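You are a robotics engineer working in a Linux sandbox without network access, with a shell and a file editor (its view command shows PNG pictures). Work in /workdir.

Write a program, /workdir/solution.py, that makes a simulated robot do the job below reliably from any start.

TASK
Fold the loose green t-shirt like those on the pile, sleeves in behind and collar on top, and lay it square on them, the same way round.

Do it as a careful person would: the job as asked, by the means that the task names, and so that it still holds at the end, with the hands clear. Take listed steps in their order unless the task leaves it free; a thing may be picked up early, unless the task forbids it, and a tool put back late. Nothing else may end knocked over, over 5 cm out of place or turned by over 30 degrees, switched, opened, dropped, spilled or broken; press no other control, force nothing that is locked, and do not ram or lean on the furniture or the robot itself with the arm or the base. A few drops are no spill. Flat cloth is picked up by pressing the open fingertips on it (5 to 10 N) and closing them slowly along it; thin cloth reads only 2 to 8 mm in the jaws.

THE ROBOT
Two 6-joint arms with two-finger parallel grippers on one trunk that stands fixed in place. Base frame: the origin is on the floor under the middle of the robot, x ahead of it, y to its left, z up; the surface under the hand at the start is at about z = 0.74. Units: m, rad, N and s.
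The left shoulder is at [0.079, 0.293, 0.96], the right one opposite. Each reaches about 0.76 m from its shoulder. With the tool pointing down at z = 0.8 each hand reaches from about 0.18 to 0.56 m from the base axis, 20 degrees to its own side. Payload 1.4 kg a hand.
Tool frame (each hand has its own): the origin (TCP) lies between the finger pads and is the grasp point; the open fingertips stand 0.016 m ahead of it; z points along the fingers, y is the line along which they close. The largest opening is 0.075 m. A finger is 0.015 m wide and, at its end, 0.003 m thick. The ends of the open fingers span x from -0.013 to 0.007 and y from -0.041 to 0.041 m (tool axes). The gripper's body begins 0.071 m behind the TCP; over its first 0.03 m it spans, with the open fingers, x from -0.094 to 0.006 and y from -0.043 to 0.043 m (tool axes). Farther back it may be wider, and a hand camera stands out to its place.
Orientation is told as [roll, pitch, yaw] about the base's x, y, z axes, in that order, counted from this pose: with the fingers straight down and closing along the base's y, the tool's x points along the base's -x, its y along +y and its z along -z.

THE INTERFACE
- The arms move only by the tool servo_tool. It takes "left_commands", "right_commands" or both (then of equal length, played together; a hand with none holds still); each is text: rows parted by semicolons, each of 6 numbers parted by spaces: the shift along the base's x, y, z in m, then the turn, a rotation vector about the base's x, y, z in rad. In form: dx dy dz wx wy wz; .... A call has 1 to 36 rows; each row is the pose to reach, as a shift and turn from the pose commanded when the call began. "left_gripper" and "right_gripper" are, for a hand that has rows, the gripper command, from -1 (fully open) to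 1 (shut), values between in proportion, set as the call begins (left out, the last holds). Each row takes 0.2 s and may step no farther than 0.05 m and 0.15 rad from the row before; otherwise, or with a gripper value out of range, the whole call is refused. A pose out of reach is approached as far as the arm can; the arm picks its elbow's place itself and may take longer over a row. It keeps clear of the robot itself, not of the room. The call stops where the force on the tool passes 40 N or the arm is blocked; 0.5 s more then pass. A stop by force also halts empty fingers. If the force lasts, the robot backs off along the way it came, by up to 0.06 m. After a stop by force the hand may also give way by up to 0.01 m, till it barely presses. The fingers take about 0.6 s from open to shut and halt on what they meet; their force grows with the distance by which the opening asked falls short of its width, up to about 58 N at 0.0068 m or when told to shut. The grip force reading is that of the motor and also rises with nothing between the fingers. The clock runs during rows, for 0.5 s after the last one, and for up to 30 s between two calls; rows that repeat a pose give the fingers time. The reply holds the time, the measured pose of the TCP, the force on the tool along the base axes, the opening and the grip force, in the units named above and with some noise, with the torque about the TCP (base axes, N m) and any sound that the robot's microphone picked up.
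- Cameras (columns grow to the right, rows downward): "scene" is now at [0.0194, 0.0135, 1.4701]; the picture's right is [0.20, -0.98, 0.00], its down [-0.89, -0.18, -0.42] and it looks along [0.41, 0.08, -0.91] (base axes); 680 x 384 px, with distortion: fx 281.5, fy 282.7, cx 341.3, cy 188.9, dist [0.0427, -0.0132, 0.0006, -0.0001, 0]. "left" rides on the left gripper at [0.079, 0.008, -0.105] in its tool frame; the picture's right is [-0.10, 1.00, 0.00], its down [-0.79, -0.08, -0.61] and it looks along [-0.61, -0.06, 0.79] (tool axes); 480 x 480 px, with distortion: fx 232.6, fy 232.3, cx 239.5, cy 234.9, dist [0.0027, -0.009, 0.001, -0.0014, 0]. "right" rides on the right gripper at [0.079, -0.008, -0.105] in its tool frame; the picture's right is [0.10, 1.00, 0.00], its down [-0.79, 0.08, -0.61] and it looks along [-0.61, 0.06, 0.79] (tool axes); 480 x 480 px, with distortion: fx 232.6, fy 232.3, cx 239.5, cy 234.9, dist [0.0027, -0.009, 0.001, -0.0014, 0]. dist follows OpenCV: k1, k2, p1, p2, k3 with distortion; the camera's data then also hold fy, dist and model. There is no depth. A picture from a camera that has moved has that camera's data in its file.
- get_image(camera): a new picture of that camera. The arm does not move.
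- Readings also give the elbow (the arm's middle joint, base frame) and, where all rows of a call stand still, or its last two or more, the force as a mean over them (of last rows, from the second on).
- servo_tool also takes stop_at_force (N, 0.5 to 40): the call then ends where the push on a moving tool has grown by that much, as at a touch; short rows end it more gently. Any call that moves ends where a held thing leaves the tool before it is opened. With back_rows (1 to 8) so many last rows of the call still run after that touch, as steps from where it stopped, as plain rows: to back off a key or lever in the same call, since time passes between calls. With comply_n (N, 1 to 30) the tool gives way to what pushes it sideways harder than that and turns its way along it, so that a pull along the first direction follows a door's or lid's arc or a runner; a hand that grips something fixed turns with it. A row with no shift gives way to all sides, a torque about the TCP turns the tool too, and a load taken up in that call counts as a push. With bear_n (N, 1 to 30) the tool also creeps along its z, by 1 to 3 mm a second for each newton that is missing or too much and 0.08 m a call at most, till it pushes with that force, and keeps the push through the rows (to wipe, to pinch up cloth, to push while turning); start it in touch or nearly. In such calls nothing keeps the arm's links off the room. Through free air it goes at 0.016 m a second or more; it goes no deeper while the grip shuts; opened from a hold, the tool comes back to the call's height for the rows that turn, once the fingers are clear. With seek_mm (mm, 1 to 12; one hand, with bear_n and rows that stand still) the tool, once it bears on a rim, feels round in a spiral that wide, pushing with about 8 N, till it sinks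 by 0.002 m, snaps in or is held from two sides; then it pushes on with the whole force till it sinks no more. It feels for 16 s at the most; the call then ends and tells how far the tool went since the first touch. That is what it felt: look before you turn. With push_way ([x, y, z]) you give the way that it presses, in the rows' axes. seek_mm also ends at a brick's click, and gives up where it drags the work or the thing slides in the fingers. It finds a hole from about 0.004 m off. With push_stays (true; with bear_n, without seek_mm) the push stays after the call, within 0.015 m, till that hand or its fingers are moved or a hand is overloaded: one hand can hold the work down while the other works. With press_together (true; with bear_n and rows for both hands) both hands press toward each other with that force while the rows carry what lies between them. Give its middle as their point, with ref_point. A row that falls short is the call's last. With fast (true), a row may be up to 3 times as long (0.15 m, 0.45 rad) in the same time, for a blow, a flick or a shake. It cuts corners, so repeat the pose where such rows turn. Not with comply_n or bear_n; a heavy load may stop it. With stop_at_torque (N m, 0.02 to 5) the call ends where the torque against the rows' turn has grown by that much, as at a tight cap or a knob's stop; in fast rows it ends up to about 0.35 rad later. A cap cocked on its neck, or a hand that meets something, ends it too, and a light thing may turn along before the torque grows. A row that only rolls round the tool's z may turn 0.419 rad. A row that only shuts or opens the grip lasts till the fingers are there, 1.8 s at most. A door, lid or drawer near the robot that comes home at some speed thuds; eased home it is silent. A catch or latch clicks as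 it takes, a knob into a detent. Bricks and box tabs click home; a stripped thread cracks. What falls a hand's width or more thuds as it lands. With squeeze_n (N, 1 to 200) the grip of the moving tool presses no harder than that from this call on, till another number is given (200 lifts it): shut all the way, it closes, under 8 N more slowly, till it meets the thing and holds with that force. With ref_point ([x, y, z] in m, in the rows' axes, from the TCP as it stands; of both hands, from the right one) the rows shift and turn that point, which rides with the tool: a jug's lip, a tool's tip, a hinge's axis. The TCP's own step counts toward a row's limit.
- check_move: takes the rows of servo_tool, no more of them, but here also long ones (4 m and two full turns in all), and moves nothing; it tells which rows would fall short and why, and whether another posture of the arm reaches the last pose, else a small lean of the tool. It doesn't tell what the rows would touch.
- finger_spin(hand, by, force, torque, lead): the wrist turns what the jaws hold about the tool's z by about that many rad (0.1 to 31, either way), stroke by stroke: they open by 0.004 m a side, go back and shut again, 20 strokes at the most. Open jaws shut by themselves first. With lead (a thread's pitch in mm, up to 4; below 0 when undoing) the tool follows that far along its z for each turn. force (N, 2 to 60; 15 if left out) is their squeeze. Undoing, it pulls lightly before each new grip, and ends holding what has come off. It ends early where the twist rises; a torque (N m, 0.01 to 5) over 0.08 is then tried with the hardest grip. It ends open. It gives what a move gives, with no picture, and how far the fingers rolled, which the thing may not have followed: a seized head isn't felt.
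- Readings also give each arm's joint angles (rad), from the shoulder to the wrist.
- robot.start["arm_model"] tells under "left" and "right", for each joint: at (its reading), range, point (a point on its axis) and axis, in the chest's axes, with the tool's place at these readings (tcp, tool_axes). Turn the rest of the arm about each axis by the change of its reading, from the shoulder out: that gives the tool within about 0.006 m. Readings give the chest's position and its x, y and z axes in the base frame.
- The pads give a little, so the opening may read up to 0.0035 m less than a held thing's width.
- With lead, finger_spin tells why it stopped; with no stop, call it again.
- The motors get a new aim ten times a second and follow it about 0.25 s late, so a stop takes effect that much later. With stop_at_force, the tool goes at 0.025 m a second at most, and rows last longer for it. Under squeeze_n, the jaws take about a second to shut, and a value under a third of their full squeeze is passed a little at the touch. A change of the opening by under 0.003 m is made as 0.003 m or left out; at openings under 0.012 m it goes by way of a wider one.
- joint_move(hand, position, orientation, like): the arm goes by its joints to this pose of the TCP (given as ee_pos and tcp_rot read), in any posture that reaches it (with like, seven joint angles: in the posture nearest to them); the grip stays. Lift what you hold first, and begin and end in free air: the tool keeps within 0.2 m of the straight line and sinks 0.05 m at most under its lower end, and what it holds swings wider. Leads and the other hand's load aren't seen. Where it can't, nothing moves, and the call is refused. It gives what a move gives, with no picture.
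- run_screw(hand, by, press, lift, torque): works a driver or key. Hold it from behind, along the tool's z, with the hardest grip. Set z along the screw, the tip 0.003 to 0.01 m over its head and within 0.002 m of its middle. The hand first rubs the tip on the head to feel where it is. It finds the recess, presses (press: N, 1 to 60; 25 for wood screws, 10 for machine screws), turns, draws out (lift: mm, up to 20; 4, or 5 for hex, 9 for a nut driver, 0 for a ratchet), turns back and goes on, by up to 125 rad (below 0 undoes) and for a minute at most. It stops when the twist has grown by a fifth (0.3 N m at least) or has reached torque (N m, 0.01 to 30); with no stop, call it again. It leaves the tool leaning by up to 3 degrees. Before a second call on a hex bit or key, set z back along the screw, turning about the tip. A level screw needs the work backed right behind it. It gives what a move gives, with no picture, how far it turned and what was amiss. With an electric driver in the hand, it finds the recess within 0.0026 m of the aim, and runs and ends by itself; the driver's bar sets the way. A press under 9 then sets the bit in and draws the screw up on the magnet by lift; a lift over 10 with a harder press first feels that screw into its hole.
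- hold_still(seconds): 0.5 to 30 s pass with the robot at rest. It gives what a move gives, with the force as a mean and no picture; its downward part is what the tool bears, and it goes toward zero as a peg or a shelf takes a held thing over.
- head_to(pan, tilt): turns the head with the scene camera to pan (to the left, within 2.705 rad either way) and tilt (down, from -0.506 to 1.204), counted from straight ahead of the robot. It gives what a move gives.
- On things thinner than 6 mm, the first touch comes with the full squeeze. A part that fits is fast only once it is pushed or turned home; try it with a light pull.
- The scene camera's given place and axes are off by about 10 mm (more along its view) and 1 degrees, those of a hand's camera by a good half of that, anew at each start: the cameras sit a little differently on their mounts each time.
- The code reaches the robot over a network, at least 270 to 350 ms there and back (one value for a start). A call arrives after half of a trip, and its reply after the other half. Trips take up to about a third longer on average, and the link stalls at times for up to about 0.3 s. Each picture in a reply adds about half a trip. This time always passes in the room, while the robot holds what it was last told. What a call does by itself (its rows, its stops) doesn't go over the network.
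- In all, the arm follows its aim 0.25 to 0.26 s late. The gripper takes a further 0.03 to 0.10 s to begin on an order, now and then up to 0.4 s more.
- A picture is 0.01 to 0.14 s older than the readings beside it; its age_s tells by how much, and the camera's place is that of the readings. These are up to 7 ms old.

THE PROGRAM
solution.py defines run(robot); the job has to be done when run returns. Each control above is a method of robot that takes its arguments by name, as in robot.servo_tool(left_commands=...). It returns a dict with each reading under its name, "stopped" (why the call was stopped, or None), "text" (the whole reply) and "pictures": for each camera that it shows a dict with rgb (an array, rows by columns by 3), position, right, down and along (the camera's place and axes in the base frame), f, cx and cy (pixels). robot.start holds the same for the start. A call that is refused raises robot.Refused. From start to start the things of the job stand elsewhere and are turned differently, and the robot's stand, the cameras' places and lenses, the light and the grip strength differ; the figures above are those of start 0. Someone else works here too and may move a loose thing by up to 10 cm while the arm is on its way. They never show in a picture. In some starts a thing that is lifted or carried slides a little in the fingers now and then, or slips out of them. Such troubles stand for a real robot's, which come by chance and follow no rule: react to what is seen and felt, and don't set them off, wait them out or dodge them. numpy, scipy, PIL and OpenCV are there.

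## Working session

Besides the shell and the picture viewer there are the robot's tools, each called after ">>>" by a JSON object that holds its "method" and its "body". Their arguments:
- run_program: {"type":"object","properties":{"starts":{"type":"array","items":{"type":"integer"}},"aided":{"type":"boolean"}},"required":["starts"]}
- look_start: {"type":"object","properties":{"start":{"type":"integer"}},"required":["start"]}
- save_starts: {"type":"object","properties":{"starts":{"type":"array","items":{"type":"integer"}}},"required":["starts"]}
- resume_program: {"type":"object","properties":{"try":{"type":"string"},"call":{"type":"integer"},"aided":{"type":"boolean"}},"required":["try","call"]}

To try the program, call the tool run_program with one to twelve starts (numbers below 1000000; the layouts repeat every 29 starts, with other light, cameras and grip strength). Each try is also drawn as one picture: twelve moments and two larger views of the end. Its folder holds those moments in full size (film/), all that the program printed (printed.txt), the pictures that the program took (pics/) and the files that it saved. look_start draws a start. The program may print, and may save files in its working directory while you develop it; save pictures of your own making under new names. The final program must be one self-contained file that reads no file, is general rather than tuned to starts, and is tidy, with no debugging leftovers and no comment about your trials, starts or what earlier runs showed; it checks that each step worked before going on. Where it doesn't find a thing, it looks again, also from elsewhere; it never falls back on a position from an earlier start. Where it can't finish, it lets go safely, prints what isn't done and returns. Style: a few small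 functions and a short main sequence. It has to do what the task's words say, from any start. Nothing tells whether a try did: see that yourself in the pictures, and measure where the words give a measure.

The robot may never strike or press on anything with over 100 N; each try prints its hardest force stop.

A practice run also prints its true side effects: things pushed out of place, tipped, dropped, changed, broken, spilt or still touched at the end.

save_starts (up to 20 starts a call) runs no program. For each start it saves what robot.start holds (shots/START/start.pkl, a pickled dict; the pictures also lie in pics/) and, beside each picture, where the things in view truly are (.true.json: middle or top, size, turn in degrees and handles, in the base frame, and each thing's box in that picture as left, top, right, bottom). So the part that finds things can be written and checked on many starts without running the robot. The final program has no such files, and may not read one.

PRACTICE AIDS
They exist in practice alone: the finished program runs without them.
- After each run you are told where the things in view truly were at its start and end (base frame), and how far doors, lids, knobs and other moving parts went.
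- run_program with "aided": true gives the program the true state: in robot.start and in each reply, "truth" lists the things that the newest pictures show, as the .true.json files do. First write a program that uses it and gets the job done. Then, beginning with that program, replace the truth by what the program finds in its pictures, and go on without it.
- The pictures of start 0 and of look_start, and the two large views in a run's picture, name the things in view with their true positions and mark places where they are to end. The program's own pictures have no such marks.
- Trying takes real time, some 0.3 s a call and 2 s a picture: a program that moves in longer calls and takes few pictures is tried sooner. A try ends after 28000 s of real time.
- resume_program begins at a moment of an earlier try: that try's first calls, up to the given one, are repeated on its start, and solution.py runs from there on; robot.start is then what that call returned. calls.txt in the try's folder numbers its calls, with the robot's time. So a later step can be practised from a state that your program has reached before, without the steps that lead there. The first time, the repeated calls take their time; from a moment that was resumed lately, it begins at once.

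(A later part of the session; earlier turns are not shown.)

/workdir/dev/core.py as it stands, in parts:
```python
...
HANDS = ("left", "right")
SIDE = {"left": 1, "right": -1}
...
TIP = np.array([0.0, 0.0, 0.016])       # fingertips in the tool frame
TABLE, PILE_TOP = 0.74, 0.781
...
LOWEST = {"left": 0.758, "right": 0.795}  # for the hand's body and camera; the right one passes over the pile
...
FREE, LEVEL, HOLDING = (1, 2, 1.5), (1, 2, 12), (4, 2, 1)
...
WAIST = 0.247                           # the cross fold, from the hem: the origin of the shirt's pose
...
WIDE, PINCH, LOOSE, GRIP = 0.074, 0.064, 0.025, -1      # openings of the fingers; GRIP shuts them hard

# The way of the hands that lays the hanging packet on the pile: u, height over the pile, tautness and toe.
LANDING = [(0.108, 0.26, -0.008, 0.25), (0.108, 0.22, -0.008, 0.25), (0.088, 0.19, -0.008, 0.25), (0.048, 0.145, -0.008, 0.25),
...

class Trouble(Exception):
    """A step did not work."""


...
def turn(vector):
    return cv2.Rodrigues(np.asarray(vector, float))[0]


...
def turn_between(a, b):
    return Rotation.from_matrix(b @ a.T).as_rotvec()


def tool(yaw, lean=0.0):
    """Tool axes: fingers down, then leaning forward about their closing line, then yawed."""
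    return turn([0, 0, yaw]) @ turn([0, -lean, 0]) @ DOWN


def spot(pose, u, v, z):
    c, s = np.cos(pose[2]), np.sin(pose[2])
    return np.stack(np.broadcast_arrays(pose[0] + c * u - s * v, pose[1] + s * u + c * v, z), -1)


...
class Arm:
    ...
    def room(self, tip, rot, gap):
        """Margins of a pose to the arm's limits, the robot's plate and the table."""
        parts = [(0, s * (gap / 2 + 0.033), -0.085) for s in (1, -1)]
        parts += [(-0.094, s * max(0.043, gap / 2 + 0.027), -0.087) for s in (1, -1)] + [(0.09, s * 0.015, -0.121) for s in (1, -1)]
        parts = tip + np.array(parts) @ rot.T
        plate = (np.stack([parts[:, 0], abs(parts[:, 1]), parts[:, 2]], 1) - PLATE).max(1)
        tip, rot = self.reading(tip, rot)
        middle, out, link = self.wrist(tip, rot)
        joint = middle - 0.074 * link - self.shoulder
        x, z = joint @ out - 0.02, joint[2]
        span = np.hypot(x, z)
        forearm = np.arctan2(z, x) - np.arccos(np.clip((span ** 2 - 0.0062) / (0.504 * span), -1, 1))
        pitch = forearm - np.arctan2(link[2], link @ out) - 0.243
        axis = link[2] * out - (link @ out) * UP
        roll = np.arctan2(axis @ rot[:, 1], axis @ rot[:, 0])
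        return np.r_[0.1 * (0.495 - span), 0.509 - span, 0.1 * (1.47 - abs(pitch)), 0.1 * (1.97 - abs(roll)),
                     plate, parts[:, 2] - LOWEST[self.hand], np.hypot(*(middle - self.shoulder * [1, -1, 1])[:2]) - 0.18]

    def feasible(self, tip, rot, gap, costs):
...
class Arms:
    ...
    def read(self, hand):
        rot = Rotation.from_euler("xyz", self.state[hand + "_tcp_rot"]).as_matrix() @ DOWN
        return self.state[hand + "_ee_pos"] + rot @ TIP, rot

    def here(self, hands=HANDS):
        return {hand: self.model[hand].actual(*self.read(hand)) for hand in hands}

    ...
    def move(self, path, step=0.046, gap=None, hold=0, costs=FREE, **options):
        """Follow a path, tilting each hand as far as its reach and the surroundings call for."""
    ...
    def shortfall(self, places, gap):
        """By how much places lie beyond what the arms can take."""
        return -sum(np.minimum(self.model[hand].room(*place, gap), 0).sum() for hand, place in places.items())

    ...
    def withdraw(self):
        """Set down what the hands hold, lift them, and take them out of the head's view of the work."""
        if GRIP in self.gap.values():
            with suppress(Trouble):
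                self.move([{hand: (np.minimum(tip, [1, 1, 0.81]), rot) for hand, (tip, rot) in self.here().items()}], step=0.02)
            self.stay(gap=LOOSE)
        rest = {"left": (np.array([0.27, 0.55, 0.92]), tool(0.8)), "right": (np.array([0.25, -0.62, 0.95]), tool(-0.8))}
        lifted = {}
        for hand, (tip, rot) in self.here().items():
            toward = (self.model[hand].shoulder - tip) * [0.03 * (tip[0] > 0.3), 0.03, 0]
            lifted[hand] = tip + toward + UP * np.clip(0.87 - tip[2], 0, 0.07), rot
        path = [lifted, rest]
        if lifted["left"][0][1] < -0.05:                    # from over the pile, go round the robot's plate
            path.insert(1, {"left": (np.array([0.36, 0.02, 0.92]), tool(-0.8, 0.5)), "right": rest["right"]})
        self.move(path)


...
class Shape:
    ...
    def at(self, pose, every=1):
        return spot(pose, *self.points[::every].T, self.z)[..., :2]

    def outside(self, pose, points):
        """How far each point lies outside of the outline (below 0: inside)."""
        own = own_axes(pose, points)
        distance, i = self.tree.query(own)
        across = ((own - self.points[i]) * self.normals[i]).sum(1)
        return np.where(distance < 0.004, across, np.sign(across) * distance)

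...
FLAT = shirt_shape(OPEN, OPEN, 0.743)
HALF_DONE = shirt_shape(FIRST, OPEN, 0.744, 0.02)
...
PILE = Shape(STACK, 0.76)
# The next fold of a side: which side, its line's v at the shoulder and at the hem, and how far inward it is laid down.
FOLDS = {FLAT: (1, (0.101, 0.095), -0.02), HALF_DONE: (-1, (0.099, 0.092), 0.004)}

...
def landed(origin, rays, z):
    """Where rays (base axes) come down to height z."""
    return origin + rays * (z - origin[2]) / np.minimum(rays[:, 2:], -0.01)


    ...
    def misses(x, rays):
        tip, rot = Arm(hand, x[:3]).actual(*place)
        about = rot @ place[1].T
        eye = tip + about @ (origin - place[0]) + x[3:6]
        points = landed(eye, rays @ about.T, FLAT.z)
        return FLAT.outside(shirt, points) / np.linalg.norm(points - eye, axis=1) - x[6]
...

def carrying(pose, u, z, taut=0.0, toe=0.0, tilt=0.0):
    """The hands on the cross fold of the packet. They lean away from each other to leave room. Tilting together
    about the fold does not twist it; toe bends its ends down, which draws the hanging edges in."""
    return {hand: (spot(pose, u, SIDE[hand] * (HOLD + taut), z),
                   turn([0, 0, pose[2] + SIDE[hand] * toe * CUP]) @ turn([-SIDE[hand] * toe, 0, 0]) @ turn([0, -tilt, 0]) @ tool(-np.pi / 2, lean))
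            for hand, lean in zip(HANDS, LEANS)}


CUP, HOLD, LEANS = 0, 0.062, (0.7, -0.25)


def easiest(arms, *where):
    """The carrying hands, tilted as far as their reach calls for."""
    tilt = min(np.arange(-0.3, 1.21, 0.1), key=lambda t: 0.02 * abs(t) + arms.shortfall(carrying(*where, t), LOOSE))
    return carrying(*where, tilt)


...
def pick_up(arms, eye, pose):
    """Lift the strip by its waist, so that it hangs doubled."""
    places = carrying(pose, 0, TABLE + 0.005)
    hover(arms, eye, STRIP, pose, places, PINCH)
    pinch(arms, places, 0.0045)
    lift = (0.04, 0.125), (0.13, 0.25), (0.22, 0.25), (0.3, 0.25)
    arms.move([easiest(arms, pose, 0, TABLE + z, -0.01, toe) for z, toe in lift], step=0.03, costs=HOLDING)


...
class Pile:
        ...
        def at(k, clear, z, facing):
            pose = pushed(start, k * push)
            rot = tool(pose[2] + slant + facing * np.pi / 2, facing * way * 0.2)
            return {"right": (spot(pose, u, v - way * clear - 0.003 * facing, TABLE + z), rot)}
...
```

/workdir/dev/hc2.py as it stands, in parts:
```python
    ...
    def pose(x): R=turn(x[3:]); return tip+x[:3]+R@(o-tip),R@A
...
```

View /workdir/runs/048_start155/film.png

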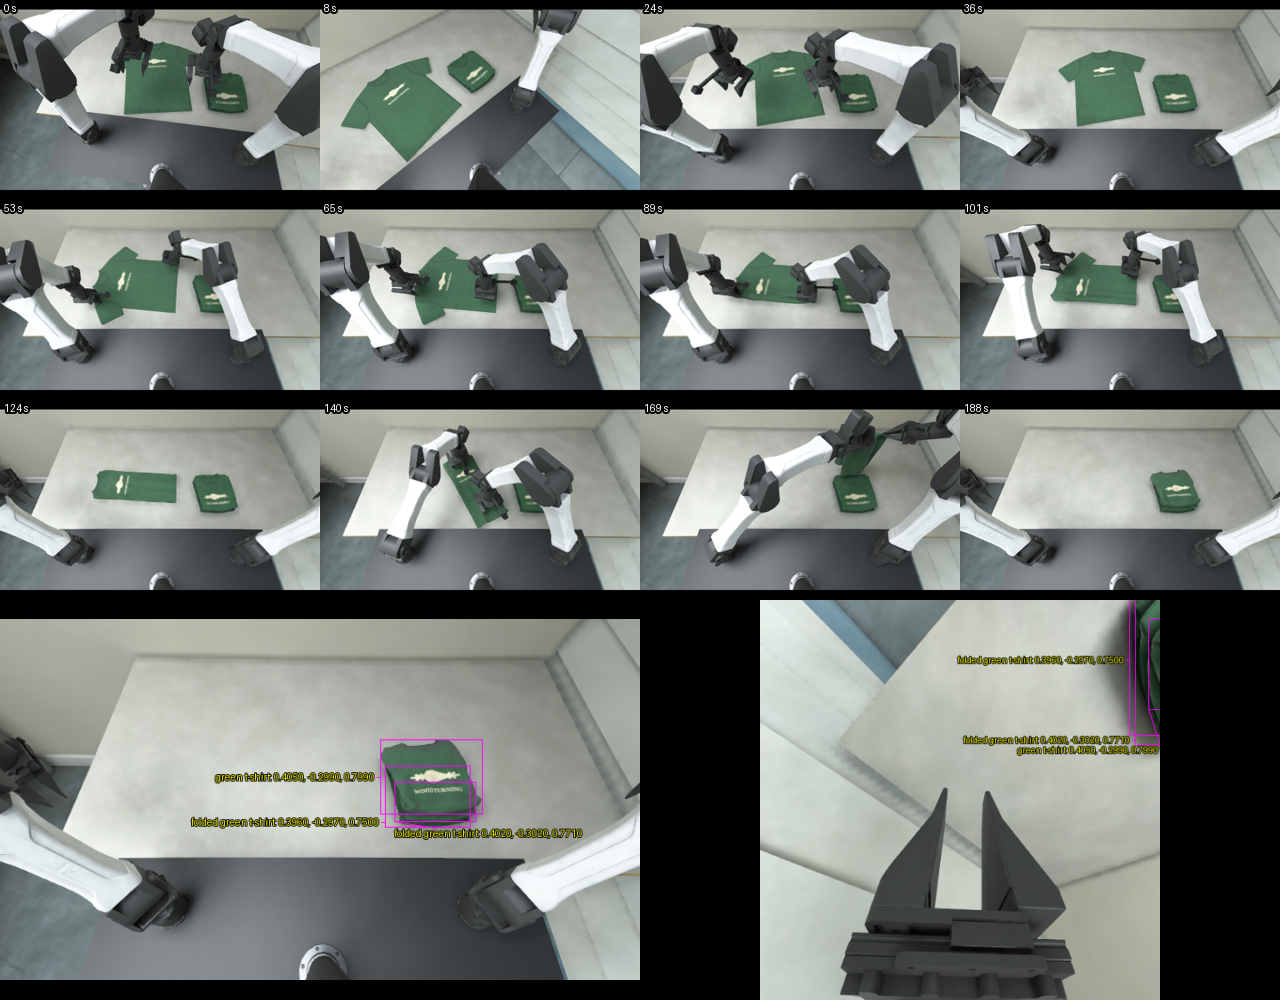

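```bash
cd /workdir; ls runs/048_start155 runs/048_start155/film runs/048_start155/pics; tail -25 runs/048_start155/log.txt | cut -c1-260
```

```text
runs/048_start155:
calls.txt
film
film.png
log.txt
pics
printed.txt
solution.py

runs/048_start155/film:
00_0s.png
01_8s.png
02_24s.png
03_36s.png
04_53s.png
05_65s.png
06_89s.png
07_101s.png
08_124s.png
09_140s.png
10_169s.png
11_188s.png

runs/048_start155/pics:
000_left.json
000_left.png
000_right.json
000_right.png
000_scene.json
000_scene.png
004_scene.json
004_scene.png
006_scene.json
006_scene.png
008_scene.json
008_scene.png
010_scene.json
010_scene.png
013_left.json
013_left.png
014_right.json
014_right.png
017_left.json
017_left.png
018_right.json
018_right.png
021_left.json
021_left.png
022_right.json
022_right.png
025_scene.json
025_scene.png
028_scene.json
028_scene.png
035_scene.json
035_scene.png
038_scene.json
038_scene.png
050_scene.json
050_scene.png
053_scene.json
053_scene.png
064_scene.json
064_scene.png
066_scene.json
066_scene.png
072_scene.json
072_scene.png
074_scene.json
074_scene.png
080_right.json
080_right.png
082_scene.json
082_scene.png
087_scene.json
087_scene.png
   fit ['STRIP'] [0.4541 0.0499] 28.7 seen 1.0
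55 servo pick_up/hover t=150.7  | l n20 [0.424 0.09  0.785] e[-1 -2  1] w[0 0 0] F[0.0, 0.4, 1.0] gap 0.065 | r n20 [ 0.483 -0.002  0.777] e[1 2 2] w[ 0  0 -1] F[1.7, 1.0, 0.9] gap 0.065
56 get_i pick_up/hover/moved t=None 
   truth {'centre': [0.466, 0.056, 0.747], 'top_z': 0.769, 'own_corners': [[0.228, -0.039, 0.742], [0.25, -0.086, 0.742], [0.556, 0.168, 0.745], [0.587, 0.08, 0.743]], 'lies_open': 0.51, 'neck': [0.66, 0.156, 0.742]}
   pile [0.402, -0.302, 6.0]
57 servo pick_up/pinch/press t=152.9  | l n4 [0.424 0.092 0.765] e[-1  0 -1] w[0 0 0] F[-1.0, -0.2, 0.7] gap 0.065 | r n4 [ 0.483 -0.003  0.756] e[ 2  1 -1] w[0 0 0] F[-5.3, -1.8, 0.1] gap 0.065
58 servo pick_up/pinch/press/stay t=155.0  | l n6 [0.428 0.086 0.757] e[ 4 -5 -8] w[-2 -1 -1] F[-1.0, 1.9, 8.7] gap 0.065 | r n6 [ 0.482 -0.002  0.745] e[ -1   1 -11] w[1 0 0] F[-1.0, -1.8, 8.5] gap 0.065
59 servo pick_up/pinch/stay t=160.8  | l n1 [0.434 0.082 0.757] e[ 6 -4  0] w[-1 -2 -1] F[-1.2, 0.6, 9.4] gap 0.0062 | r n1 [0.483 0.003 0.744] e[ 0  5 -1] w[2 0 0] F[2.1, -0.9, 9.9] gap 0.0072
60 servo pick_up t=164.5  | l n14 [0.419 0.089 1.04 ] e[-10   8 -14] w[1 4 2] F[0.9, 0.2, -1.5] gap 0.006 | r n14 [4.770e-01 1.000e-03 1.017e+00] e[ -1  -8 -17] w[-4  1 -1] F[-0.1, -0.6, -1.8] gap 0.007
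61 get_iH pick_up t=None 
   truth {'centre': [0.447, 0.055, 0.926], 'top_z': 1.046, 'own_corners': [[0.418, 0.072, 0.8], [0.44, 0.029, 0.801], [0.436, 0.101, 0.885], [0.429, 0.04, 0.867]], 'lies_open': 0.08, 'neck': [0.459, 0.056, 0.812]}
   pile [0.402, -0.302, 6.0]
62 servo lay_on_pile t=168.6  | l n13 [ 0.496 -0.245  1.059] e[0 2 3] w[-1  0  0] F[0.5, -1.0, 0.9] gap 0.005 | r n13 [ 0.524 -0.332  1.04 ] e[0 1 2] w[ 0 -1  0] F[-1.8, 0.7, -0.3] gap 0.0068
63 get_i lay_on_pile t=None 
   truth {'centre': [0.521, -0.286, 0.945], 'top_z': 1.064, 'own_corners': [[0.502, -0.271, 0.812], [0.51, -0.305, 0.823], [0.542, -0.247, 0.904], [0.508, -0.291, 0.88]], 'lies_open': 0.09, 'neck': [0.524, -0.296, 0.836]}
   pile [0.402, -0.302, 6.0]
   fit ['PILE'] [ 0.4048 -0.3008] 5.9 seen 0.9
64 servo lay_on_pile t=174.4  | l n22 [ 0.307 -0.264  0.821] e[ 7 -7  7] w[-2 -2 -1] F[-1.2, 2.3, 1.5] gap 0.005 | r n22 [ 0.331 -0.363  0.813] e[2 3 4] w[2 0 0] F[1.2, -0.1, 0.6] gap 0.0068
65 servo lay_on_pile/stay t=180.3  | l n1 [ 0.305 -0.261  0.817] e[-2  3 -4] w[1 1 0] F[-0.1, 2.6, 0.8] gap 0.026 | r n1 [ 0.33  -0.365  0.812] e[-1 -2 -1] w[-1  0  0] F[-0.4, 0.7, -0.3] gap 0.0268
66 servo lay_on_pile/withdraw t=186.0  | l n24 [0.26  0.564 0.917] e[-4  3 -4] w[-1  0  0] F[-1.2, -2.2, -0.9] gap 0.026 | r n24 [ 0.261 -0.605  0.949] e[ 0  1 -2] w[0 0 0] F[0.1, -0.8, -0.7] gap 0.0268
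67 get_i lay_on_pile t=None 
   truth {'centre': [0.405, -0.299, 0.799], 'top_z': 0.828, 'own_corners': [[0.478, -0.266, 0.805], [0.485, -0.307, 0.8], [0.453, -0.251, 0.813], [0.469, -0.288, 0.795]], 'lies_open': 0.27, 'neck': [0.525, -0.294, 0.776]}
   pile [0.402, -0.302, 6.0]
   overhang -0.0003
68 servo withdraw t=187.8  | l n2 [0.263 0.561 0.919] e[-1 -1 -1] w[0 0 0] F[-2.3, -0.4, -1.3] gap 0.026 | r n2 [ 0.262 -0.607  0.952] e[ 1 -2  1] w[0 0 0] F[-1.0, 3.3, -0.8] gap 0.0268
```

```bash
cd /workdir/dev; cp core.py core_048.py; python3 - <<'EOF'
s=open('core.py').read()
def rep(a,b):
    global s
    assert s.count(a)==1,(a,s.count(a)); s=s.replace(a,b)
old=s[s.index("# The way of the hands that lays"):s.index("class Trouble")]
rep(old,'''# The hands on the cross fold: how far from its middle they take it, and how far each leans to leave the other room.
HOLD, LEANS = 0.051, (0.72, -0.35)
# Their way up from the table, and down onto the pile: u, height, tautness and toe.
LIFTING = [(0, 0.04, -0.014, 0.125), (0, 0.13, -0.014, 0.25), (0, 0.3, -0.014, 0.25)]
LANDING = [(0.108, 0.26, -0.004, 0.2), (0.108, 0.22, -0.004, 0.2), (0.088, 0.19, -0.004, 0.2),
           (0.048, 0.145, -0.004, 0.2), (0.003, 0.1, -0.003, 0.18), (-0.059, 0.05, 0.002, 0.14),
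           (-0.089, 0.035, 0.008, 0.05), (-0.089, 0.022, 0.012, 0)]


''')
old=s[s.index("def carrying("):s.index("def easiest")]
rep(old,'''def carrying(pose, u, z, taut=0.0, toe=0.0, tilt=0.0):
    """The hands on the cross fold of the packet. Tilting together about the fold does not twist it;
    toe bends its ends down, which draws the hanging edges in."""
    def axes(side, lean):
        return turn([0, 0, pose[2]]) @ turn([-side * toe, 0, 0]) @ turn([0, -tilt, 0]) @ tool(-np.pi / 2, lean)
    return {hand: (spot(pose, u, SIDE[hand] * (HOLD + taut), z), axes(SIDE[hand], lean)) for hand, lean in zip(HANDS, LEANS)}


''')
rep('''    lift = (0.04, 0.125), (0.13, 0.25), (0.22, 0.25), (0.3, 0.25)
    arms.move([easiest(arms, pose, 0, TABLE + z, -0.01, toe) for z, toe in lift], step=0.03, costs=HOLDING)
''','''    arms.move([easiest(arms, pose, u, TABLE + z, taut, toe) for u, z, taut, toe in LIFTING], step=0.03, costs=HOLDING)
''')
rep("FOLDS = {FLAT: (1, (0.101, 0.095), -0.02), HALF_DONE: (-1, (0.099, 0.092), 0.004)}","FOLDS = {FLAT: (1, (0.099, 0.095), -0.02), HALF_DONE: (-1, (0.102, 0.092), 0.004)}")
open('core.py','w').write(s)
EOF
awk '{ if (length($0)>125) print FILENAME": "FNR": "length($0) }' core.py; wc core.py; cat ks2.py; cat vt.py | head -40
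```

```text
core.py: 148: 132
core.py: 250: 128
core.py: 372: 128
core.py: 378: 128
core.py: 460: 131
core.py: 498: 131
core.py: 527: 128
core.py: 633: 136
  704  4490 34409 core.py
"""dry run of core"""
import sys; sys.path.insert(0,'/workdir/dev'); sys.path.insert(0,'/workdir')
import core as S, ks, vt, numpy as np, time
from multiprocessing import Pool
class E:
    def __init__(s,n): s.pose,s.pile=vt.truth(n); s.shape=S.FLAT
    def survey(s): return s.pose,s.pile
    def find(s,shapes,guess,**k): return (S.PILE,s.pile) if S.PILE in shapes else (s.shape,s.pose)
    def find_shirt(s,*a): return s.shape,s.pose
    def moved(s,*a): return False
    def look(s,*a): pass
    def glance(s): pass
    def edges(s,*a): return np.zeros((0,3))
    def overhang(s,*a): return 0
O={k:getattr(S,k) for k in ('slide','fold_side')}; PUSH=S.Pile.push
def slide(arms,eye,shape,pose,goal): O['slide'](arms,eye,shape,pose,goal); eye.pose=goal+[0,0,-0.04 if shape is S.FLAT else 0.06]
def fold_side(arms,eye,shape,pose): O['fold_side'](arms,eye,shape,pose); eye.pose=pose+[-0.035 if shape is S.FLAT else 0.015,0,0]; eye.shape=S.HALF_DONE if shape is S.FLAT else S.STRIP
def push(s,goal): s.eye.pile=S.pushed(s.pose,S.steered(s.pose,goal)); PUSH(s,goal)
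S.slide,S.fold_side,S.Pile.push=slide,fold_side,push
def one(n):
    t=time.time()
    r=ks.R(n); r.get_image=lambda **k:{'pictures':{'left':0,'right':0}}
    S.wrist_offsets=lambda h,*a:[r.model[h].offsets]
    S.Eye=lambda robot:E(n)
    S.run(r); msg=[]
    for i,(st,rec,k) in enumerate(r.calls):
        for h,out in rec.items():
            m=np.array([o[2] for o in out]); m[:,0]=0; j=np.unravel_index(m.argmin(),m.shape)
            if m.min()<-0.004: msg.append(f"{i}:{[x for x in st if x not in ('play','move','servo_tool')][-1:]}{h[0]} c{j[1]} {m.min()*1000:.0f}")
    return f"{n} t {r.t:.0f} calls {len(r.calls)} cpu {time.time()-t:.1f} {msg}"
with Pool(4) as p:
    for l in p.imap(one,list(map(int,sys.argv[1:])) or range(29)): print(l)
import sys,glob,json,time; sys.path.insert(0,'/workdir/dev')
from core import *
from rect import loadpic
def truth(s):
    T=json.load(open(f'/workdir/shots/{s%29}/pics/000_scene.true.json'))['things']
    t=[t for t in T if 'neck' in t][0]; c=np.array(t['own_corners']); hem=(c[0]+c[1])/2; d=(c[0]-c[1])*0.364+(c[3]-c[2])*0.55
    a=np.arctan2(d[1],d[0])-np.pi/2; q=np.array([hem[0]+WAIST*np.cos(a),hem[1]+WAIST*np.sin(a),a])
    t=max([t for t in T if 'yaw' in t],key=lambda t:t['centre'][2])
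    return q,np.array([*t['centre'][:2],np.radians(t['yaw']+90)])
class Fake:
    def __init__(s,fs): s.fs=list(fs)
    def head_to(s,**k): pass
    def get_image(s,camera):
        if s.fs: s.p=loadpic(s.fs.pop(0))
        return {"pictures":{"scene":s.p}}
if __name__=='__main__':
  for s in (0,4,6,9,11,12,13,14,18,19,21,26):
    e=Eye(Fake([f'/workdir/runs/015_start{s}/pics/00{k}_scene.png' for k in (9,7,3,5)])); t=time.time()
    sh,pl=e.survey(); t=time.time()-t; q,qp=truth(s); f=lambda d:(d*[1000,1000,57.3]).round(1)
    t1=time.time(); r=PILE.fit(e.edges(PILE.z),pl); r2=FLAT.fit(e.edges(FLAT.z),sh)
    print(s,f(sh-q),f(pl-qp),round(r[1],2),round(r2[1],2),round(t,2),round(time.time()-t1,2))
```

```bash
cd /workdir/dev; awk '{ if (length($0)>120) print FNR": "$0 }' core.py
```

```text
148:         parts += [(-0.094, s * max(0.043, gap / 2 + 0.027), -0.087) for s in (1, -1)] + [(0.09, s * 0.015, -0.121) for s in (1, -1)]
161:                      plate, parts[:, 2] - LOWEST[self.hand], np.hypot(*(middle - self.shoulder * [1, -1, 1])[:2]) - 0.18]
198:             steps = [np.r_[p - r @ TIP - (tip - rot @ TIP), turn_between(rot, r)] for p, r in (row[hand] for row in rows)]
250:                 self.move([{hand: (np.minimum(tip, [1, 1, 0.81]), rot) for hand, (tip, rot) in self.here().items()}], step=0.02)
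313:             pose = least_squares(lambda p: self.outside(p, close), pose, loss="cauchy", f_scale=self.give, max_nfev=15).x
372:     rays = rays[(rays[:, 2] < -0.4) & (PILE.outside(pile, landed(origin, rays, PILE.z)) > 0.06) & (abs(misses(x, rays)) < 0.17)]
378:             return np.r_[np.sign(miss) * np.sqrt(np.log1p(miss ** 2)) * scale, 0.02 * x[:3], 0.3 * stiff * x[3:6], stiff * x[6]]
460:             arms.move([{hand: (np.array([x, shirt[1] + y, z]), tool(yaw)) for hand, y, yaw in zip(HANDS, sideways, yaws)}], hold=1)
498:         return {hand: (spot(now, *(grip + SIDE[hand] * stretch), z), tool(now[2])) for hand, grip, z in zip(HANDS, grips, heights)}
527:         return {hand: (spot(pose, u - WAIST + SIDE[hand] * pull, side * v, TABLE + z), tool(pose[2])) for hand, u, v, z in each}
544:     return {hand: (spot(pose, u, SIDE[hand] * (HOLD + taut), z), axes(SIDE[hand], lean)) for hand, lean in zip(HANDS, LEANS)}
621:         """Push it sideways by its lowest shirt, with both fingertips of the right hand, in line with the table's drag."""
633:         facing = min((-way, way), key=lambda f: 0.008 * f * way + sum(self.arms.shortfall(at(k, 0.03, 0.011, f), WIDE) for k in (0, 1)))
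```

```bash
cd /workdir/dev; python3 - <<'EOF'
s=open('core.py').read()
def rep(a,b):
    global s
    assert s.count(a)==1,(a,s.count(a)); s=s.replace(a,b)
rep('''        parts += [(-0.094, s * max(0.043, gap / 2 + 0.027), -0.087) for s in (1, -1)] + [(0.09, s * 0.015, -0.121) for s in (1, -1)]
''','''        parts += [(-0.094, s * max(0.043, gap / 2 + 0.027), -0.087) for s in (1, -1)]
        parts += [(0.09, s * 0.015, -0.121) for s in (1, -1)]
''')
rep('''        return np.r_[0.1 * (0.495 - span), 0.509 - span, 0.1 * (1.47 - abs(pitch)), 0.1 * (1.97 - abs(roll)),
                     plate, parts[:, 2] - LOWEST[self.hand], np.hypot(*(middle - self.shoulder * [1, -1, 1])[:2]) - 0.18]
''','''        to_other_arm = np.hypot(*(middle - self.shoulder * [1, -1, 1])[:2]) - 0.18
        return np.r_[0.1 * (0.495 - span), 0.509 - span, 0.1 * (1.47 - abs(pitch)), 0.1 * (1.97 - abs(roll)),
                     plate, parts[:, 2] - LOWEST[self.hand], to_other_arm]
''')
rep('''            steps = [np.r_[p - r @ TIP - (tip - rot @ TIP), turn_between(rot, r)] for p, r in (row[hand] for row in rows)]
''','''            places = [row[hand] for row in rows]
            steps = [np.r_[p - r @ TIP - (tip - rot @ TIP), turn_between(rot, r)] for p, r in places]
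''')
rep('''            with suppress(Trouble):
                self.move([{hand: (np.minimum(tip, [1, 1, 0.81]), rot) for hand, (tip, rot) in self.here().items()}], step=0.02)
''','''            lowered = {hand: (np.minimum(tip, [1, 1, 0.81]), rot) for hand, (tip, rot) in self.here().items()}
            with suppress(Trouble):
                self.move([lowered], step=0.02)
''')
rep('''            pose = least_squares(lambda p: self.outside(p, close), pose, loss="cauchy", f_scale=self.give, max_nfev=15).x
''','''            pose = least_squares(self.outside, pose, args=(close,), loss="cauchy", f_scale=self.give, max_nfev=15).x
''')
rep('''    rays = rays[(rays[:, 2] < -0.4) & (PILE.outside(pile, landed(origin, rays, PILE.z)) > 0.06) & (abs(misses(x, rays)) < 0.17)]
''','''    off_pile = PILE.outside(pile, landed(origin, rays, PILE.z)) > 0.06
    rays = rays[off_pile & (rays[:, 2] < -0.4) & (abs(misses(x, rays)) < 0.17)]
''')
rep('''            return np.r_[np.sign(miss) * np.sqrt(np.log1p(miss ** 2)) * scale, 0.02 * x[:3], 0.3 * stiff * x[3:6], stiff * x[6]]
''','''            softened = np.sign(miss) * np.sqrt(np.log1p(miss ** 2)) * scale
            return np.r_[softened, 0.02 * x[:3], 0.3 * stiff * x[3:6], stiff * x[6]]
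''')
rep('''            arms.move([{hand: (np.array([x, shirt[1] + y, z]), tool(yaw)) for hand, y, yaw in zip(HANDS, sideways, yaws)}], hold=1)
''','''            each = zip(HANDS, sideways, yaws)
            arms.move([{hand: (np.array([x, shirt[1] + y, z]), tool(yaw)) for hand, y, yaw in each}], hold=1)
''')
rep('''        return {hand: (spot(now, *(grip + SIDE[hand] * stretch), z), tool(now[2])) for hand, grip, z in zip(HANDS, grips, heights)}
''','''        each = zip(HANDS, grips, heights)
        return {hand: (spot(now, *(grip + SIDE[hand] * stretch), z), tool(now[2])) for hand, grip, z in each}
''')
rep('''        return {hand: (spot(pose, u - WAIST + SIDE[hand] * pull, side * v, TABLE + z), tool(pose[2])) for hand, u, v, z in each}
''','''        return {hand: (spot(pose, u - WAIST + SIDE[hand] * pull, side * v, TABLE + z), tool(pose[2]))
                for hand, u, v, z in each}
''')
rep('''    return {hand: (spot(pose, u, SIDE[hand] * (HOLD + taut), z), axes(SIDE[hand], lean)) for hand, lean in zip(HANDS, LEANS)}
''','''    return {hand: (spot(pose, u, SIDE[hand] * (HOLD + taut), z), axes(SIDE[hand], lean))
            for hand, lean in zip(HANDS, LEANS)}
''')
rep('''"""Push it sideways by its lowest shirt, with both fingertips of the right hand, in line with the table's drag."""''','''"""Push it sideways by its lowest shirt, with the right hand's fingertips in line with the table's drag."""''')
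rep('''        facing = min((-way, way), key=lambda f: 0.008 * f * way + sum(self.arms.shortfall(at(k, 0.03, 0.011, f), WIDE) for k in (0, 1)))
''','''
        def effort(facing):
            return 0.008 * facing * way + sum(self.arms.shortfall(at(k, 0.03, 0.011, facing), WIDE) for k in (0, 1))
        facing = min((-way, way), key=effort)
''')
open('core.py','w').write(s)
EOF
awk '{ if (length($0)>120) print FNR": "$0 }' core.py; python3 -m pyflakes core.py 2>&1 | head; python3 ks2.py; cp core.py ../solution.py
```

```text
python3.13: No module named pyflakes
0 t 172 calls 50 cpu 11.4 []
1 t 142 calls 41 cpu 5.4 []
2 t 144 calls 41 cpu 5.3 []
3 t 142 calls 41 cpu 5.4 []
4 t 175 calls 50 cpu 11.9 []
5 t 146 calls 41 cpu 4.7 []
6 t 172 calls 50 cpu 10.2 []
7 t 142 calls 41 cpu 5.5 []
8 t 173 calls 50 cpu 10.1 []
9 t 145 calls 41 cpu 5.0 []
10 t 141 calls 41 cpu 5.3 []
11 t 169 calls 50 cpu 8.5 []
12 t 143 calls 41 cpu 5.1 []
13 t 174 calls 50 cpu 11.3 []
14 t 179 calls 50 cpu 14.1 []
15 t 147 calls 41 cpu 4.6 []
16 t 172 calls 50 cpu 10.2 []
17 t 142 calls 41 cpu 5.1 []
18 t 168 calls 50 cpu 10.1 []
19 t 174 calls 50 cpu 10.2 []
20 t 173 calls 50 cpu 7.8 []
21 t 141 calls 41 cpu 5.0 []
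22 t 142 calls 41 cpu 4.2 []
23 t 180 calls 50 cpu 9.7 []
24 t 142 calls 41 cpu 4.8 []
25 t 142 calls 41 cpu 5.7 []
26 t 172 calls 50 cpu 7.6 []
27 t 142 calls 41 cpu 4.5 []
28 t 176 calls 50 cpu 4.6 []
```

>>> {"method": "run_program", "body": {"starts": [157,158,159,160,161,162,163,164,165,166,167,168]}}

```text
start 157: the program ran to its end; ended at 182 s after 67 calls; force stops 0; side effects: none; picture: runs/049_start157/film.png
truly, at the start (base frame, m): green t-shirt middle [0.519, 0.158, 0.742], its own corners (two of the hem, then the upper outer ends) [[0.236, 0.302, 0.742], [0.288, -0.059, 0.743], [0.684, -0.096, 0.743], [0.605, 0.448, 0.743]], the middle of its top edge [0.741, 0.19, 0.742], 100% lying open; folded green t-shirt middle [0.464, -0.288, 0.771], turned -107.0 degrees; folded green t-shirt middle [0.46, -0.281, 0.75], turned -109.0 degrees
truly, at the end (base frame, m): green t-shirt middle [0.461, -0.288, 0.797], its own corners (two of the hem, then the upper outer ends) [[0.551, -0.293, 0.809], [0.557, -0.332, 0.793], [0.526, -0.285, 0.811], [0.513, -0.263, 0.79]], the middle of its top edge [0.567, -0.329, 0.785], 28% lying open; folded green t-shirt middle [0.464, -0.288, 0.771], turned -107.0 degrees

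start 158: the program ran to its end; ended at 222 s after 79 calls; force stops 0; side effects: none; picture: runs/049_start158/film.png
truly, at the start (base frame, m): green t-shirt middle [0.475, -0.047, 0.742], its own corners (two of the hem, then the upper outer ends) [[0.182, 0.076, 0.742], [0.26, -0.281, 0.743], [0.657, -0.288, 0.743], [0.54, 0.248, 0.743]], the middle of its top edge [0.694, 0.0, 0.742], 100% lying open; folded green t-shirt middle [0.288, -0.448, 0.771], turned -90.0 degrees; folded green t-shirt middle [0.282, -0.443, 0.75], turned -93.0 degrees
truly, at the end (base frame, m): green t-shirt middle [0.312, -0.45, 0.8], its own corners (two of the hem, then the upper outer ends) [[0.377, -0.435, 0.788], [0.39, -0.457, 0.788], [0.372, -0.422, 0.808], [0.363, -0.455, 0.797]], the middle of its top edge [0.437, -0.462, 0.787], 26% lying open; folded green t-shirt middle [0.317, -0.454, 0.771], turned -91.0 degrees; folded green t-shirt middle [0.31, -0.452, 0.75], turned -93.0 degrees

start 159: the program ran to its end; ended at 226 s after 82 calls; force stops 0; side effects: none; picture: runs/049_start159/film.png
truly, at the start (base frame, m): green t-shirt middle [0.47, -0.07, 0.742], its own corners (two of the hem, then the upper outer ends) [[0.201, 0.099, 0.742], [0.22, -0.265, 0.743], [0.61, -0.337, 0.743], [0.583, 0.211, 0.743]], the middle of its top edge [0.694, -0.058, 0.742], 100% lying open; folded green t-shirt middle [0.36, -0.545, 0.771], turned -101.0 degrees; folded green t-shirt middle [0.355, -0.538, 0.75], turned -104.0 degrees
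truly, at the end (base frame, m): green t-shirt middle [0.35, -0.551, 0.795], its own corners (two of the hem, then the upper outer ends) [[0.466, -0.544, 0.786], [0.447, -0.602, 0.788], [0.42, -0.542, 0.807], [0.382, -0.554, 0.793]], the middle of its top edge [0.463, -0.576, 0.784], 28% lying open; folded green t-shirt middle [0.347, -0.551, 0.771], turned -100.0 degrees; folded green t-shirt middle [0.342, -0.546, 0.75], turned -103.0 degrees

start 160: the program ran to its end; ended at 191 s after 69 calls; force stops 0; side effects: none; picture: runs/049_start160/film.png
truly, at the start (base frame, m): green t-shirt middle [0.502, 0.075, 0.742], its own corners (two of the hem, then the upper outer ends) [[0.227, 0.232, 0.742], [0.26, -0.131, 0.743], [0.654, -0.187, 0.743], [0.603, 0.36, 0.743]], the middle of its top edge [0.725, 0.095, 0.742], 100% lying open; folded green t-shirt middle [0.395, -0.311, 0.771], turned -107.0 degrees; folded green t-shirt middle [0.391, -0.304, 0.75], turned -110.0 degrees
truly, at the end (base frame, m): green t-shirt middle [0.393, -0.305, 0.797], its own corners (two of the hem, then the upper outer ends) [[0.529, -0.26, 0.789], [0.472, -0.362, 0.794], [0.457, -0.272, 0.798], [0.444, -0.339, 0.795]], the middle of its top edge [0.509, -0.345, 0.782], 27% lying open; folded green t-shirt middle [0.395, -0.311, 0.771], turned -107.0 degrees; folded green t-shirt middle [0.391, -0.304, 0.75], turned -110.0 degrees

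start 161: the program ran to its end; ended at 207 s after 79 calls; force stops 0; side effects: none; picture: runs/049_start161/film.png
truly, at the start (base frame, m): green t-shirt middle [0.504, 0.1, 0.742], its own corners (two of the hem, then the upper outer ends) [[0.222, 0.245, 0.742], [0.272, -0.116, 0.743], [0.667, -0.154, 0.743], [0.592, 0.389, 0.743]], the middle of its top edge [0.726, 0.131, 0.742], 100% lying open; folded green t-shirt middle [0.424, -0.391, 0.771], turned -99.0 degrees; folded green t-shirt middle [0.419, -0.385, 0.75], turned -101.0 degrees
truly, at the end (base frame, m): green t-shirt middle [0.409, -0.391, 0.795], its own corners (two of the hem, then the upper outer ends) [[0.543, -0.358, 0.785], [0.512, -0.444, 0.788], [0.482, -0.371, 0.8], [0.435, -0.428, 0.794]], the middle of its top edge [0.525, -0.397, 0.791], 27% lying open; folded green t-shirt middle [0.412, -0.391, 0.771], turned -99.0 degrees; folded green t-shirt middle [0.407, -0.387, 0.75], turned -101.0 degrees

start 162: the program ran to its end; ended at 189 s after 68 calls; force stops 0; side effects: none; picture: runs/049_start162/film.png
truly, at the start (base frame, m): green t-shirt middle [0.551, 0.081, 0.742], its own corners (two of the hem, then the upper outer ends) [[0.27, 0.229, 0.742], [0.317, -0.133, 0.743], [0.712, -0.175, 0.743], [0.642, 0.369, 0.743]], the middle of its top edge [0.773, 0.109, 0.742], 100% lying open; folded green t-shirt middle [0.4, -0.306, 0.771], turned -97.0 degrees; folded green t-shirt middle [0.395, -0.3, 0.75], turned -100.0 degrees
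truly, at the end (base frame, m): green t-shirt middle [0.4, -0.307, 0.797], its own corners (two of the hem, then the upper outer ends) [[0.496, -0.301, 0.795], [0.498, -0.335, 0.793], [0.475, -0.311, 0.802], [0.452, -0.316, 0.805]], the middle of its top edge [0.517, -0.327, 0.781], 27% lying open; folded green t-shirt middle [0.4, -0.306, 0.771], turned -97.0 degrees; folded green t-shirt middle [0.395, -0.3, 0.75], turned -100.0 degrees

start 163: the program ran to its end; ended at 219 s after 79 calls; force stops 0; side effects: shirt pile was pushed out of place; picture: runs/049_start163/film.png
truly, at the start (base frame, m): green t-shirt middle [0.457, 0.045, 0.742], its own corners (two of the hem, then the upper outer ends) [[0.193, 0.221, 0.742], [0.202, -0.144, 0.743], [0.591, -0.226, 0.743], [0.577, 0.323, 0.743]], the middle of its top edge [0.681, 0.051, 0.742], 100% lying open; folded green t-shirt middle [0.295, -0.428, 0.771], turned -68.0 degrees; folded green t-shirt middle [0.287, -0.425, 0.75], turned -71.0 degrees
truly, at the end (base frame, m): green t-shirt middle [0.306, -0.445, 0.792], its own corners (two of the hem, then the upper outer ends) [[0.372, -0.385, 0.796], [0.406, -0.443, 0.785], [0.352, -0.387, 0.809], [0.366, -0.446, 0.799]], the middle of its top edge [0.414, -0.399, 0.783], 27% lying open; folded green t-shirt middle [0.325, -0.474, 0.771], turned -69.0 degrees; folded green t-shirt middle [0.316, -0.472, 0.75], turned -71.0 degrees
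The pile is not back in its place.

start 164: the program ran to its end; ended at 217 s after 79 calls; force stops 0; side effects: none; picture: runs/049_start164/film.png
truly, at the start (base frame, m): green t-shirt middle [0.456, 0.066, 0.742], its own corners (two of the hem, then the upper outer ends) [[0.189, 0.238, 0.742], [0.204, -0.127, 0.743], [0.594, -0.202, 0.743], [0.571, 0.346, 0.743]], the middle of its top edge [0.68, 0.076, 0.742], 100% lying open; folded green t-shirt middle [0.378, -0.413, 0.771], turned -111.0 degrees; folded green t-shirt middle [0.375, -0.406, 0.75], turned -114.0 degrees
truly, at the end (base frame, m): green t-shirt middle [0.38, -0.416, 0.799], its own corners (two of the hem, then the upper outer ends) [[0.475, -0.41, 0.79], [0.45, -0.455, 0.8], [0.442, -0.406, 0.817], [0.426, -0.427, 0.791]], the middle of its top edge [0.486, -0.465, 0.777], 28% lying open; folded green t-shirt middle [0.375, -0.414, 0.771], turned -110.0 degrees; folded green t-shirt middle [0.371, -0.41, 0.75], turned -112.0 degrees

start 165: the program ran to its end; ended at 222 s after 79 calls; force stops 0; side effects: none; picture: runs/049_start165/film.png
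truly, at the start (base frame, m): green t-shirt middle [0.472, 0.137, 0.742], its own corners (two of the hem, then the upper outer ends) [[0.187, 0.277, 0.742], [0.244, -0.083, 0.743], [0.64, -0.114, 0.743], [0.554, 0.428, 0.743]], the middle of its top edge [0.693, 0.172, 0.742], 100% lying open; folded green t-shirt middle [0.472, -0.346, 0.771], turned -94.0 degrees; folded green t-shirt middle [0.467, -0.339, 0.75], turned -97.0 degrees
truly, at the end (base frame, m): green t-shirt middle [0.459, -0.345, 0.797], its own corners (two of the hem, then the upper outer ends) [[0.573, -0.328, 0.79], [0.55, -0.365, 0.791], [0.503, -0.305, 0.8], [0.506, -0.352, 0.792]], the middle of its top edge [0.568, -0.366, 0.785], 27% lying open; folded green t-shirt middle [0.462, -0.349, 0.771], turned -95.0 degrees; folded green t-shirt middle [0.456, -0.345, 0.75], turned -97.0 degrees

start 166: the program ran to its end; ended at 179 s after 67 calls; force stops 0; side effects: none; picture: runs/049_start166/film.png
truly, at the start (base frame, m): green t-shirt middle [0.471, 0.13, 0.742], its own corners (two of the hem, then the upper outer ends) [[0.181, 0.259, 0.742], [0.251, -0.099, 0.743], [0.648, -0.116, 0.743], [0.543, 0.423, 0.743]], the middle of its top edge [0.691, 0.172, 0.742], 100% lying open; folded green t-shirt middle [0.309, -0.29, 0.771], turned -81.0 degrees; folded green t-shirt middle [0.302, -0.285, 0.75], turned -83.0 degrees
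truly, at the end (base frame, m): green t-shirt middle [0.31, -0.287, 0.797], its own corners (two of the hem, then the upper outer ends) [[0.372, -0.182, 0.798], [0.413, -0.314, 0.789], [0.362, -0.244, 0.806], [0.357, -0.287, 0.794]], the middle of its top edge [0.428, -0.27, 0.78], 27% lying open; folded green t-shirt middle [0.309, -0.29, 0.771], turned -81.0 degrees; folded green t-shirt middle [0.302, -0.285, 0.75], turned -83.0 degrees

start 167: the program ran to its end; ended at 189 s after 68 calls; force stops 0; side effects: none; picture: runs/049_start167/film.png
truly, at the start (base frame, m): green t-shirt middle [0.446, 0.082, 0.742], its own corners (two of the hem, then the upper outer ends) [[0.205, 0.288, 0.742], [0.17, -0.075, 0.743], [0.546, -0.203, 0.743], [0.599, 0.343, 0.743]], the middle of its top edge [0.669, 0.06, 0.742], 100% lying open; folded green t-shirt middle [0.355, -0.37, 0.771], turned -80.0 degrees; folded green t-shirt middle [0.348, -0.366, 0.75], turned -83.0 degrees
truly, at the end (base frame, m): green t-shirt middle [0.353, -0.372, 0.797], its own corners (two of the hem, then the upper outer ends) [[0.454, -0.324, 0.783], [0.445, -0.355, 0.801], [0.403, -0.324, 0.813], [0.399, -0.371, 0.788]], the middle of its top edge [0.472, -0.362, 0.783], 27% lying open; folded green t-shirt middle [0.355, -0.37, 0.771], turned -80.0 degrees; folded green t-shirt middle [0.348, -0.366, 0.75], turned -83.0 degrees

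start 168: the program ran to its end; ended at 222 s after 79 calls; force stops 0; side effects: none; picture: runs/049_start168/film.png
truly, at the start (base frame, m): green t-shirt middle [0.516, 0.067, 0.742], its own corners (two of the hem, then the upper outer ends) [[0.235, 0.215, 0.742], [0.282, -0.147, 0.743], [0.677, -0.189, 0.743], [0.607, 0.355, 0.743]], the middle of its top edge [0.738, 0.095, 0.742], 100% lying open; folded green t-shirt middle [0.46, -0.434, 0.771], turned -80.0 degrees; folded green t-shirt middle [0.453, -0.43, 0.75], turned -83.0 degrees
truly, at the end (base frame, m): green t-shirt middle [0.465, -0.453, 0.796], its own corners (two of the hem, then the upper outer ends) [[0.548, -0.383, 0.787], [0.562, -0.457, 0.792], [0.535, -0.422, 0.79], [0.514, -0.444, 0.801]], the middle of its top edge [0.581, -0.439, 0.774], 28% lying open; folded green t-shirt middle [0.455, -0.437, 0.771], turned -82.0 degrees; folded green t-shirt middle [0.456, -0.444, 0.75], turned -85.0 degrees
```

View /workdir/runs/049_start163/film.png

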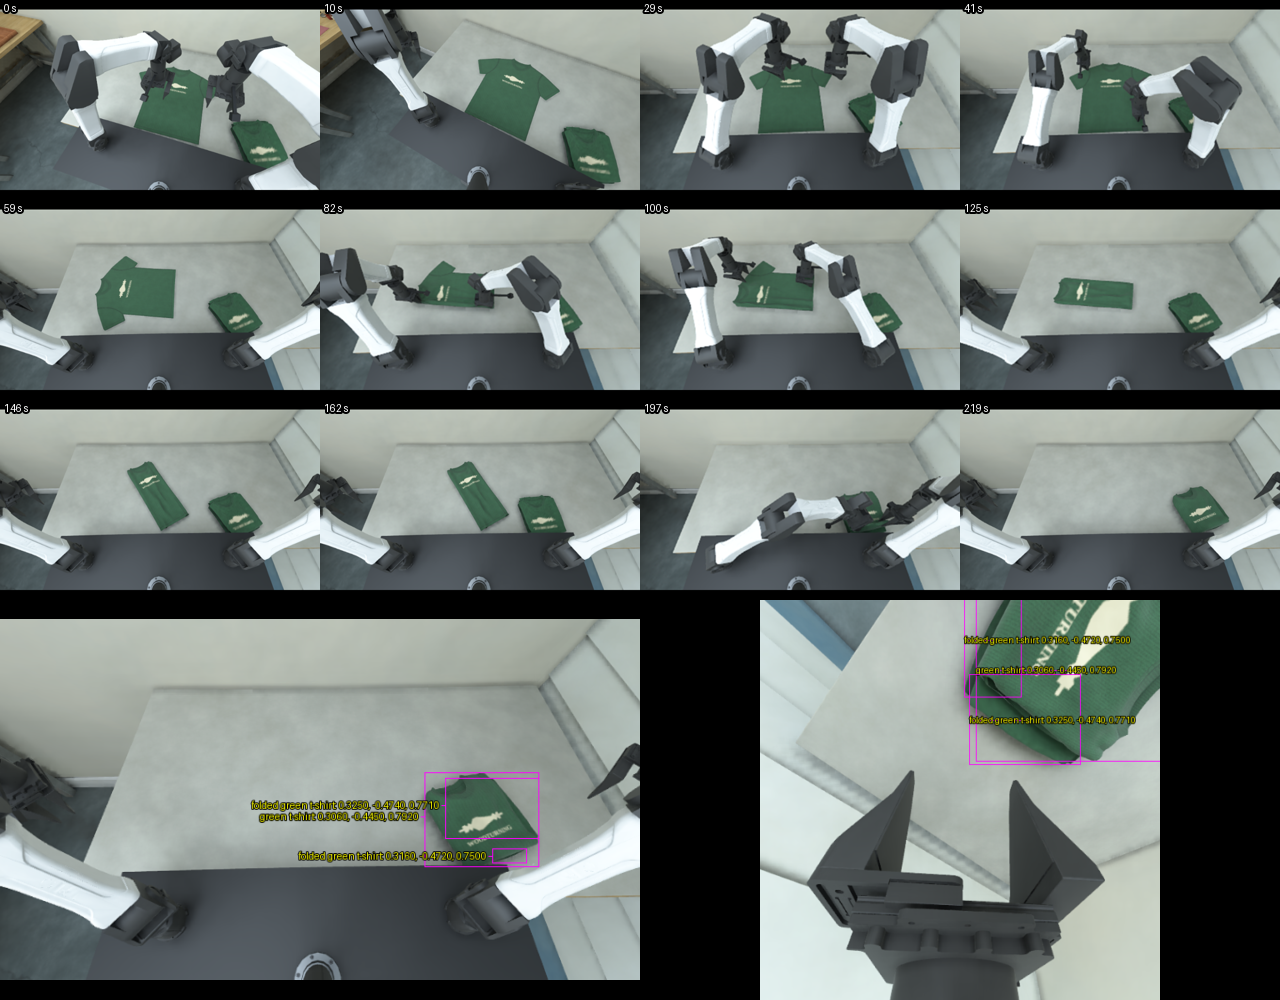

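```bash
cd /workdir; tail -22 runs/049_start163/calls.txt | cut -c1-250; ls runs/049_start163/pics | grep png | tr '\n' ' '; ls runs/049_start168/pics | grep png | tr '\n' ' '
```

```text
58 159.8 s servo_tool
59 160.1 s get_image
60 161.7 s servo_tool
61 162.0 s get_image
62 167.9 s servo_tool
63 168.2 s get_image
64 169.8 s servo_tool
65 171.8 s servo_tool
66 177.7 s servo_tool
67 181.2 s servo_tool
68 184.9 s servo_tool
69 185.3 s get_image
70 191.0 s servo_tool
71 196.9 s servo_tool
72 202.8 s servo_tool
73 203.1 s get_image
74 204.7 s servo_tool
75 208.9 s servo_tool
76 213.1 s servo_tool
77 215.9 s servo_tool
78 218.8 s servo_tool
79 219.1 s get_image
000_left.png 000_right.png 000_scene.png 004_scene.png 006_scene.png 008_scene.png 010_scene.png 013_left.png 014_right.png 017_left.png 018_right.png 021_left.png 022_right.png 025_scene.png 028_scene.png 035_scene.png 038_scene.png 050_scene.png 053_scene.png 064_scene.png 066_scene.png 072_scene.png 078_scene.png 080_scene.png 082_scene.png 089_scene.png 094_scene.png 101_scene.png 000_left.png 000_right.png 000_scene.png 004_scene.png 006_scene.png 008_scene.png 010_scene.png 013_left.png 014_right.png 017_left.png 018_right.png 021_left.png 022_right.png 025_scene.png 028_scene.png 035_scene.png 038_scene.png 050_scene.png 053_scene.png 064_scene.png 067_scene.png 073_scene.png 080_scene.png 082_scene.png 084_scene.png 091_scene.png 096_scene.png 103_scene.png 
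```

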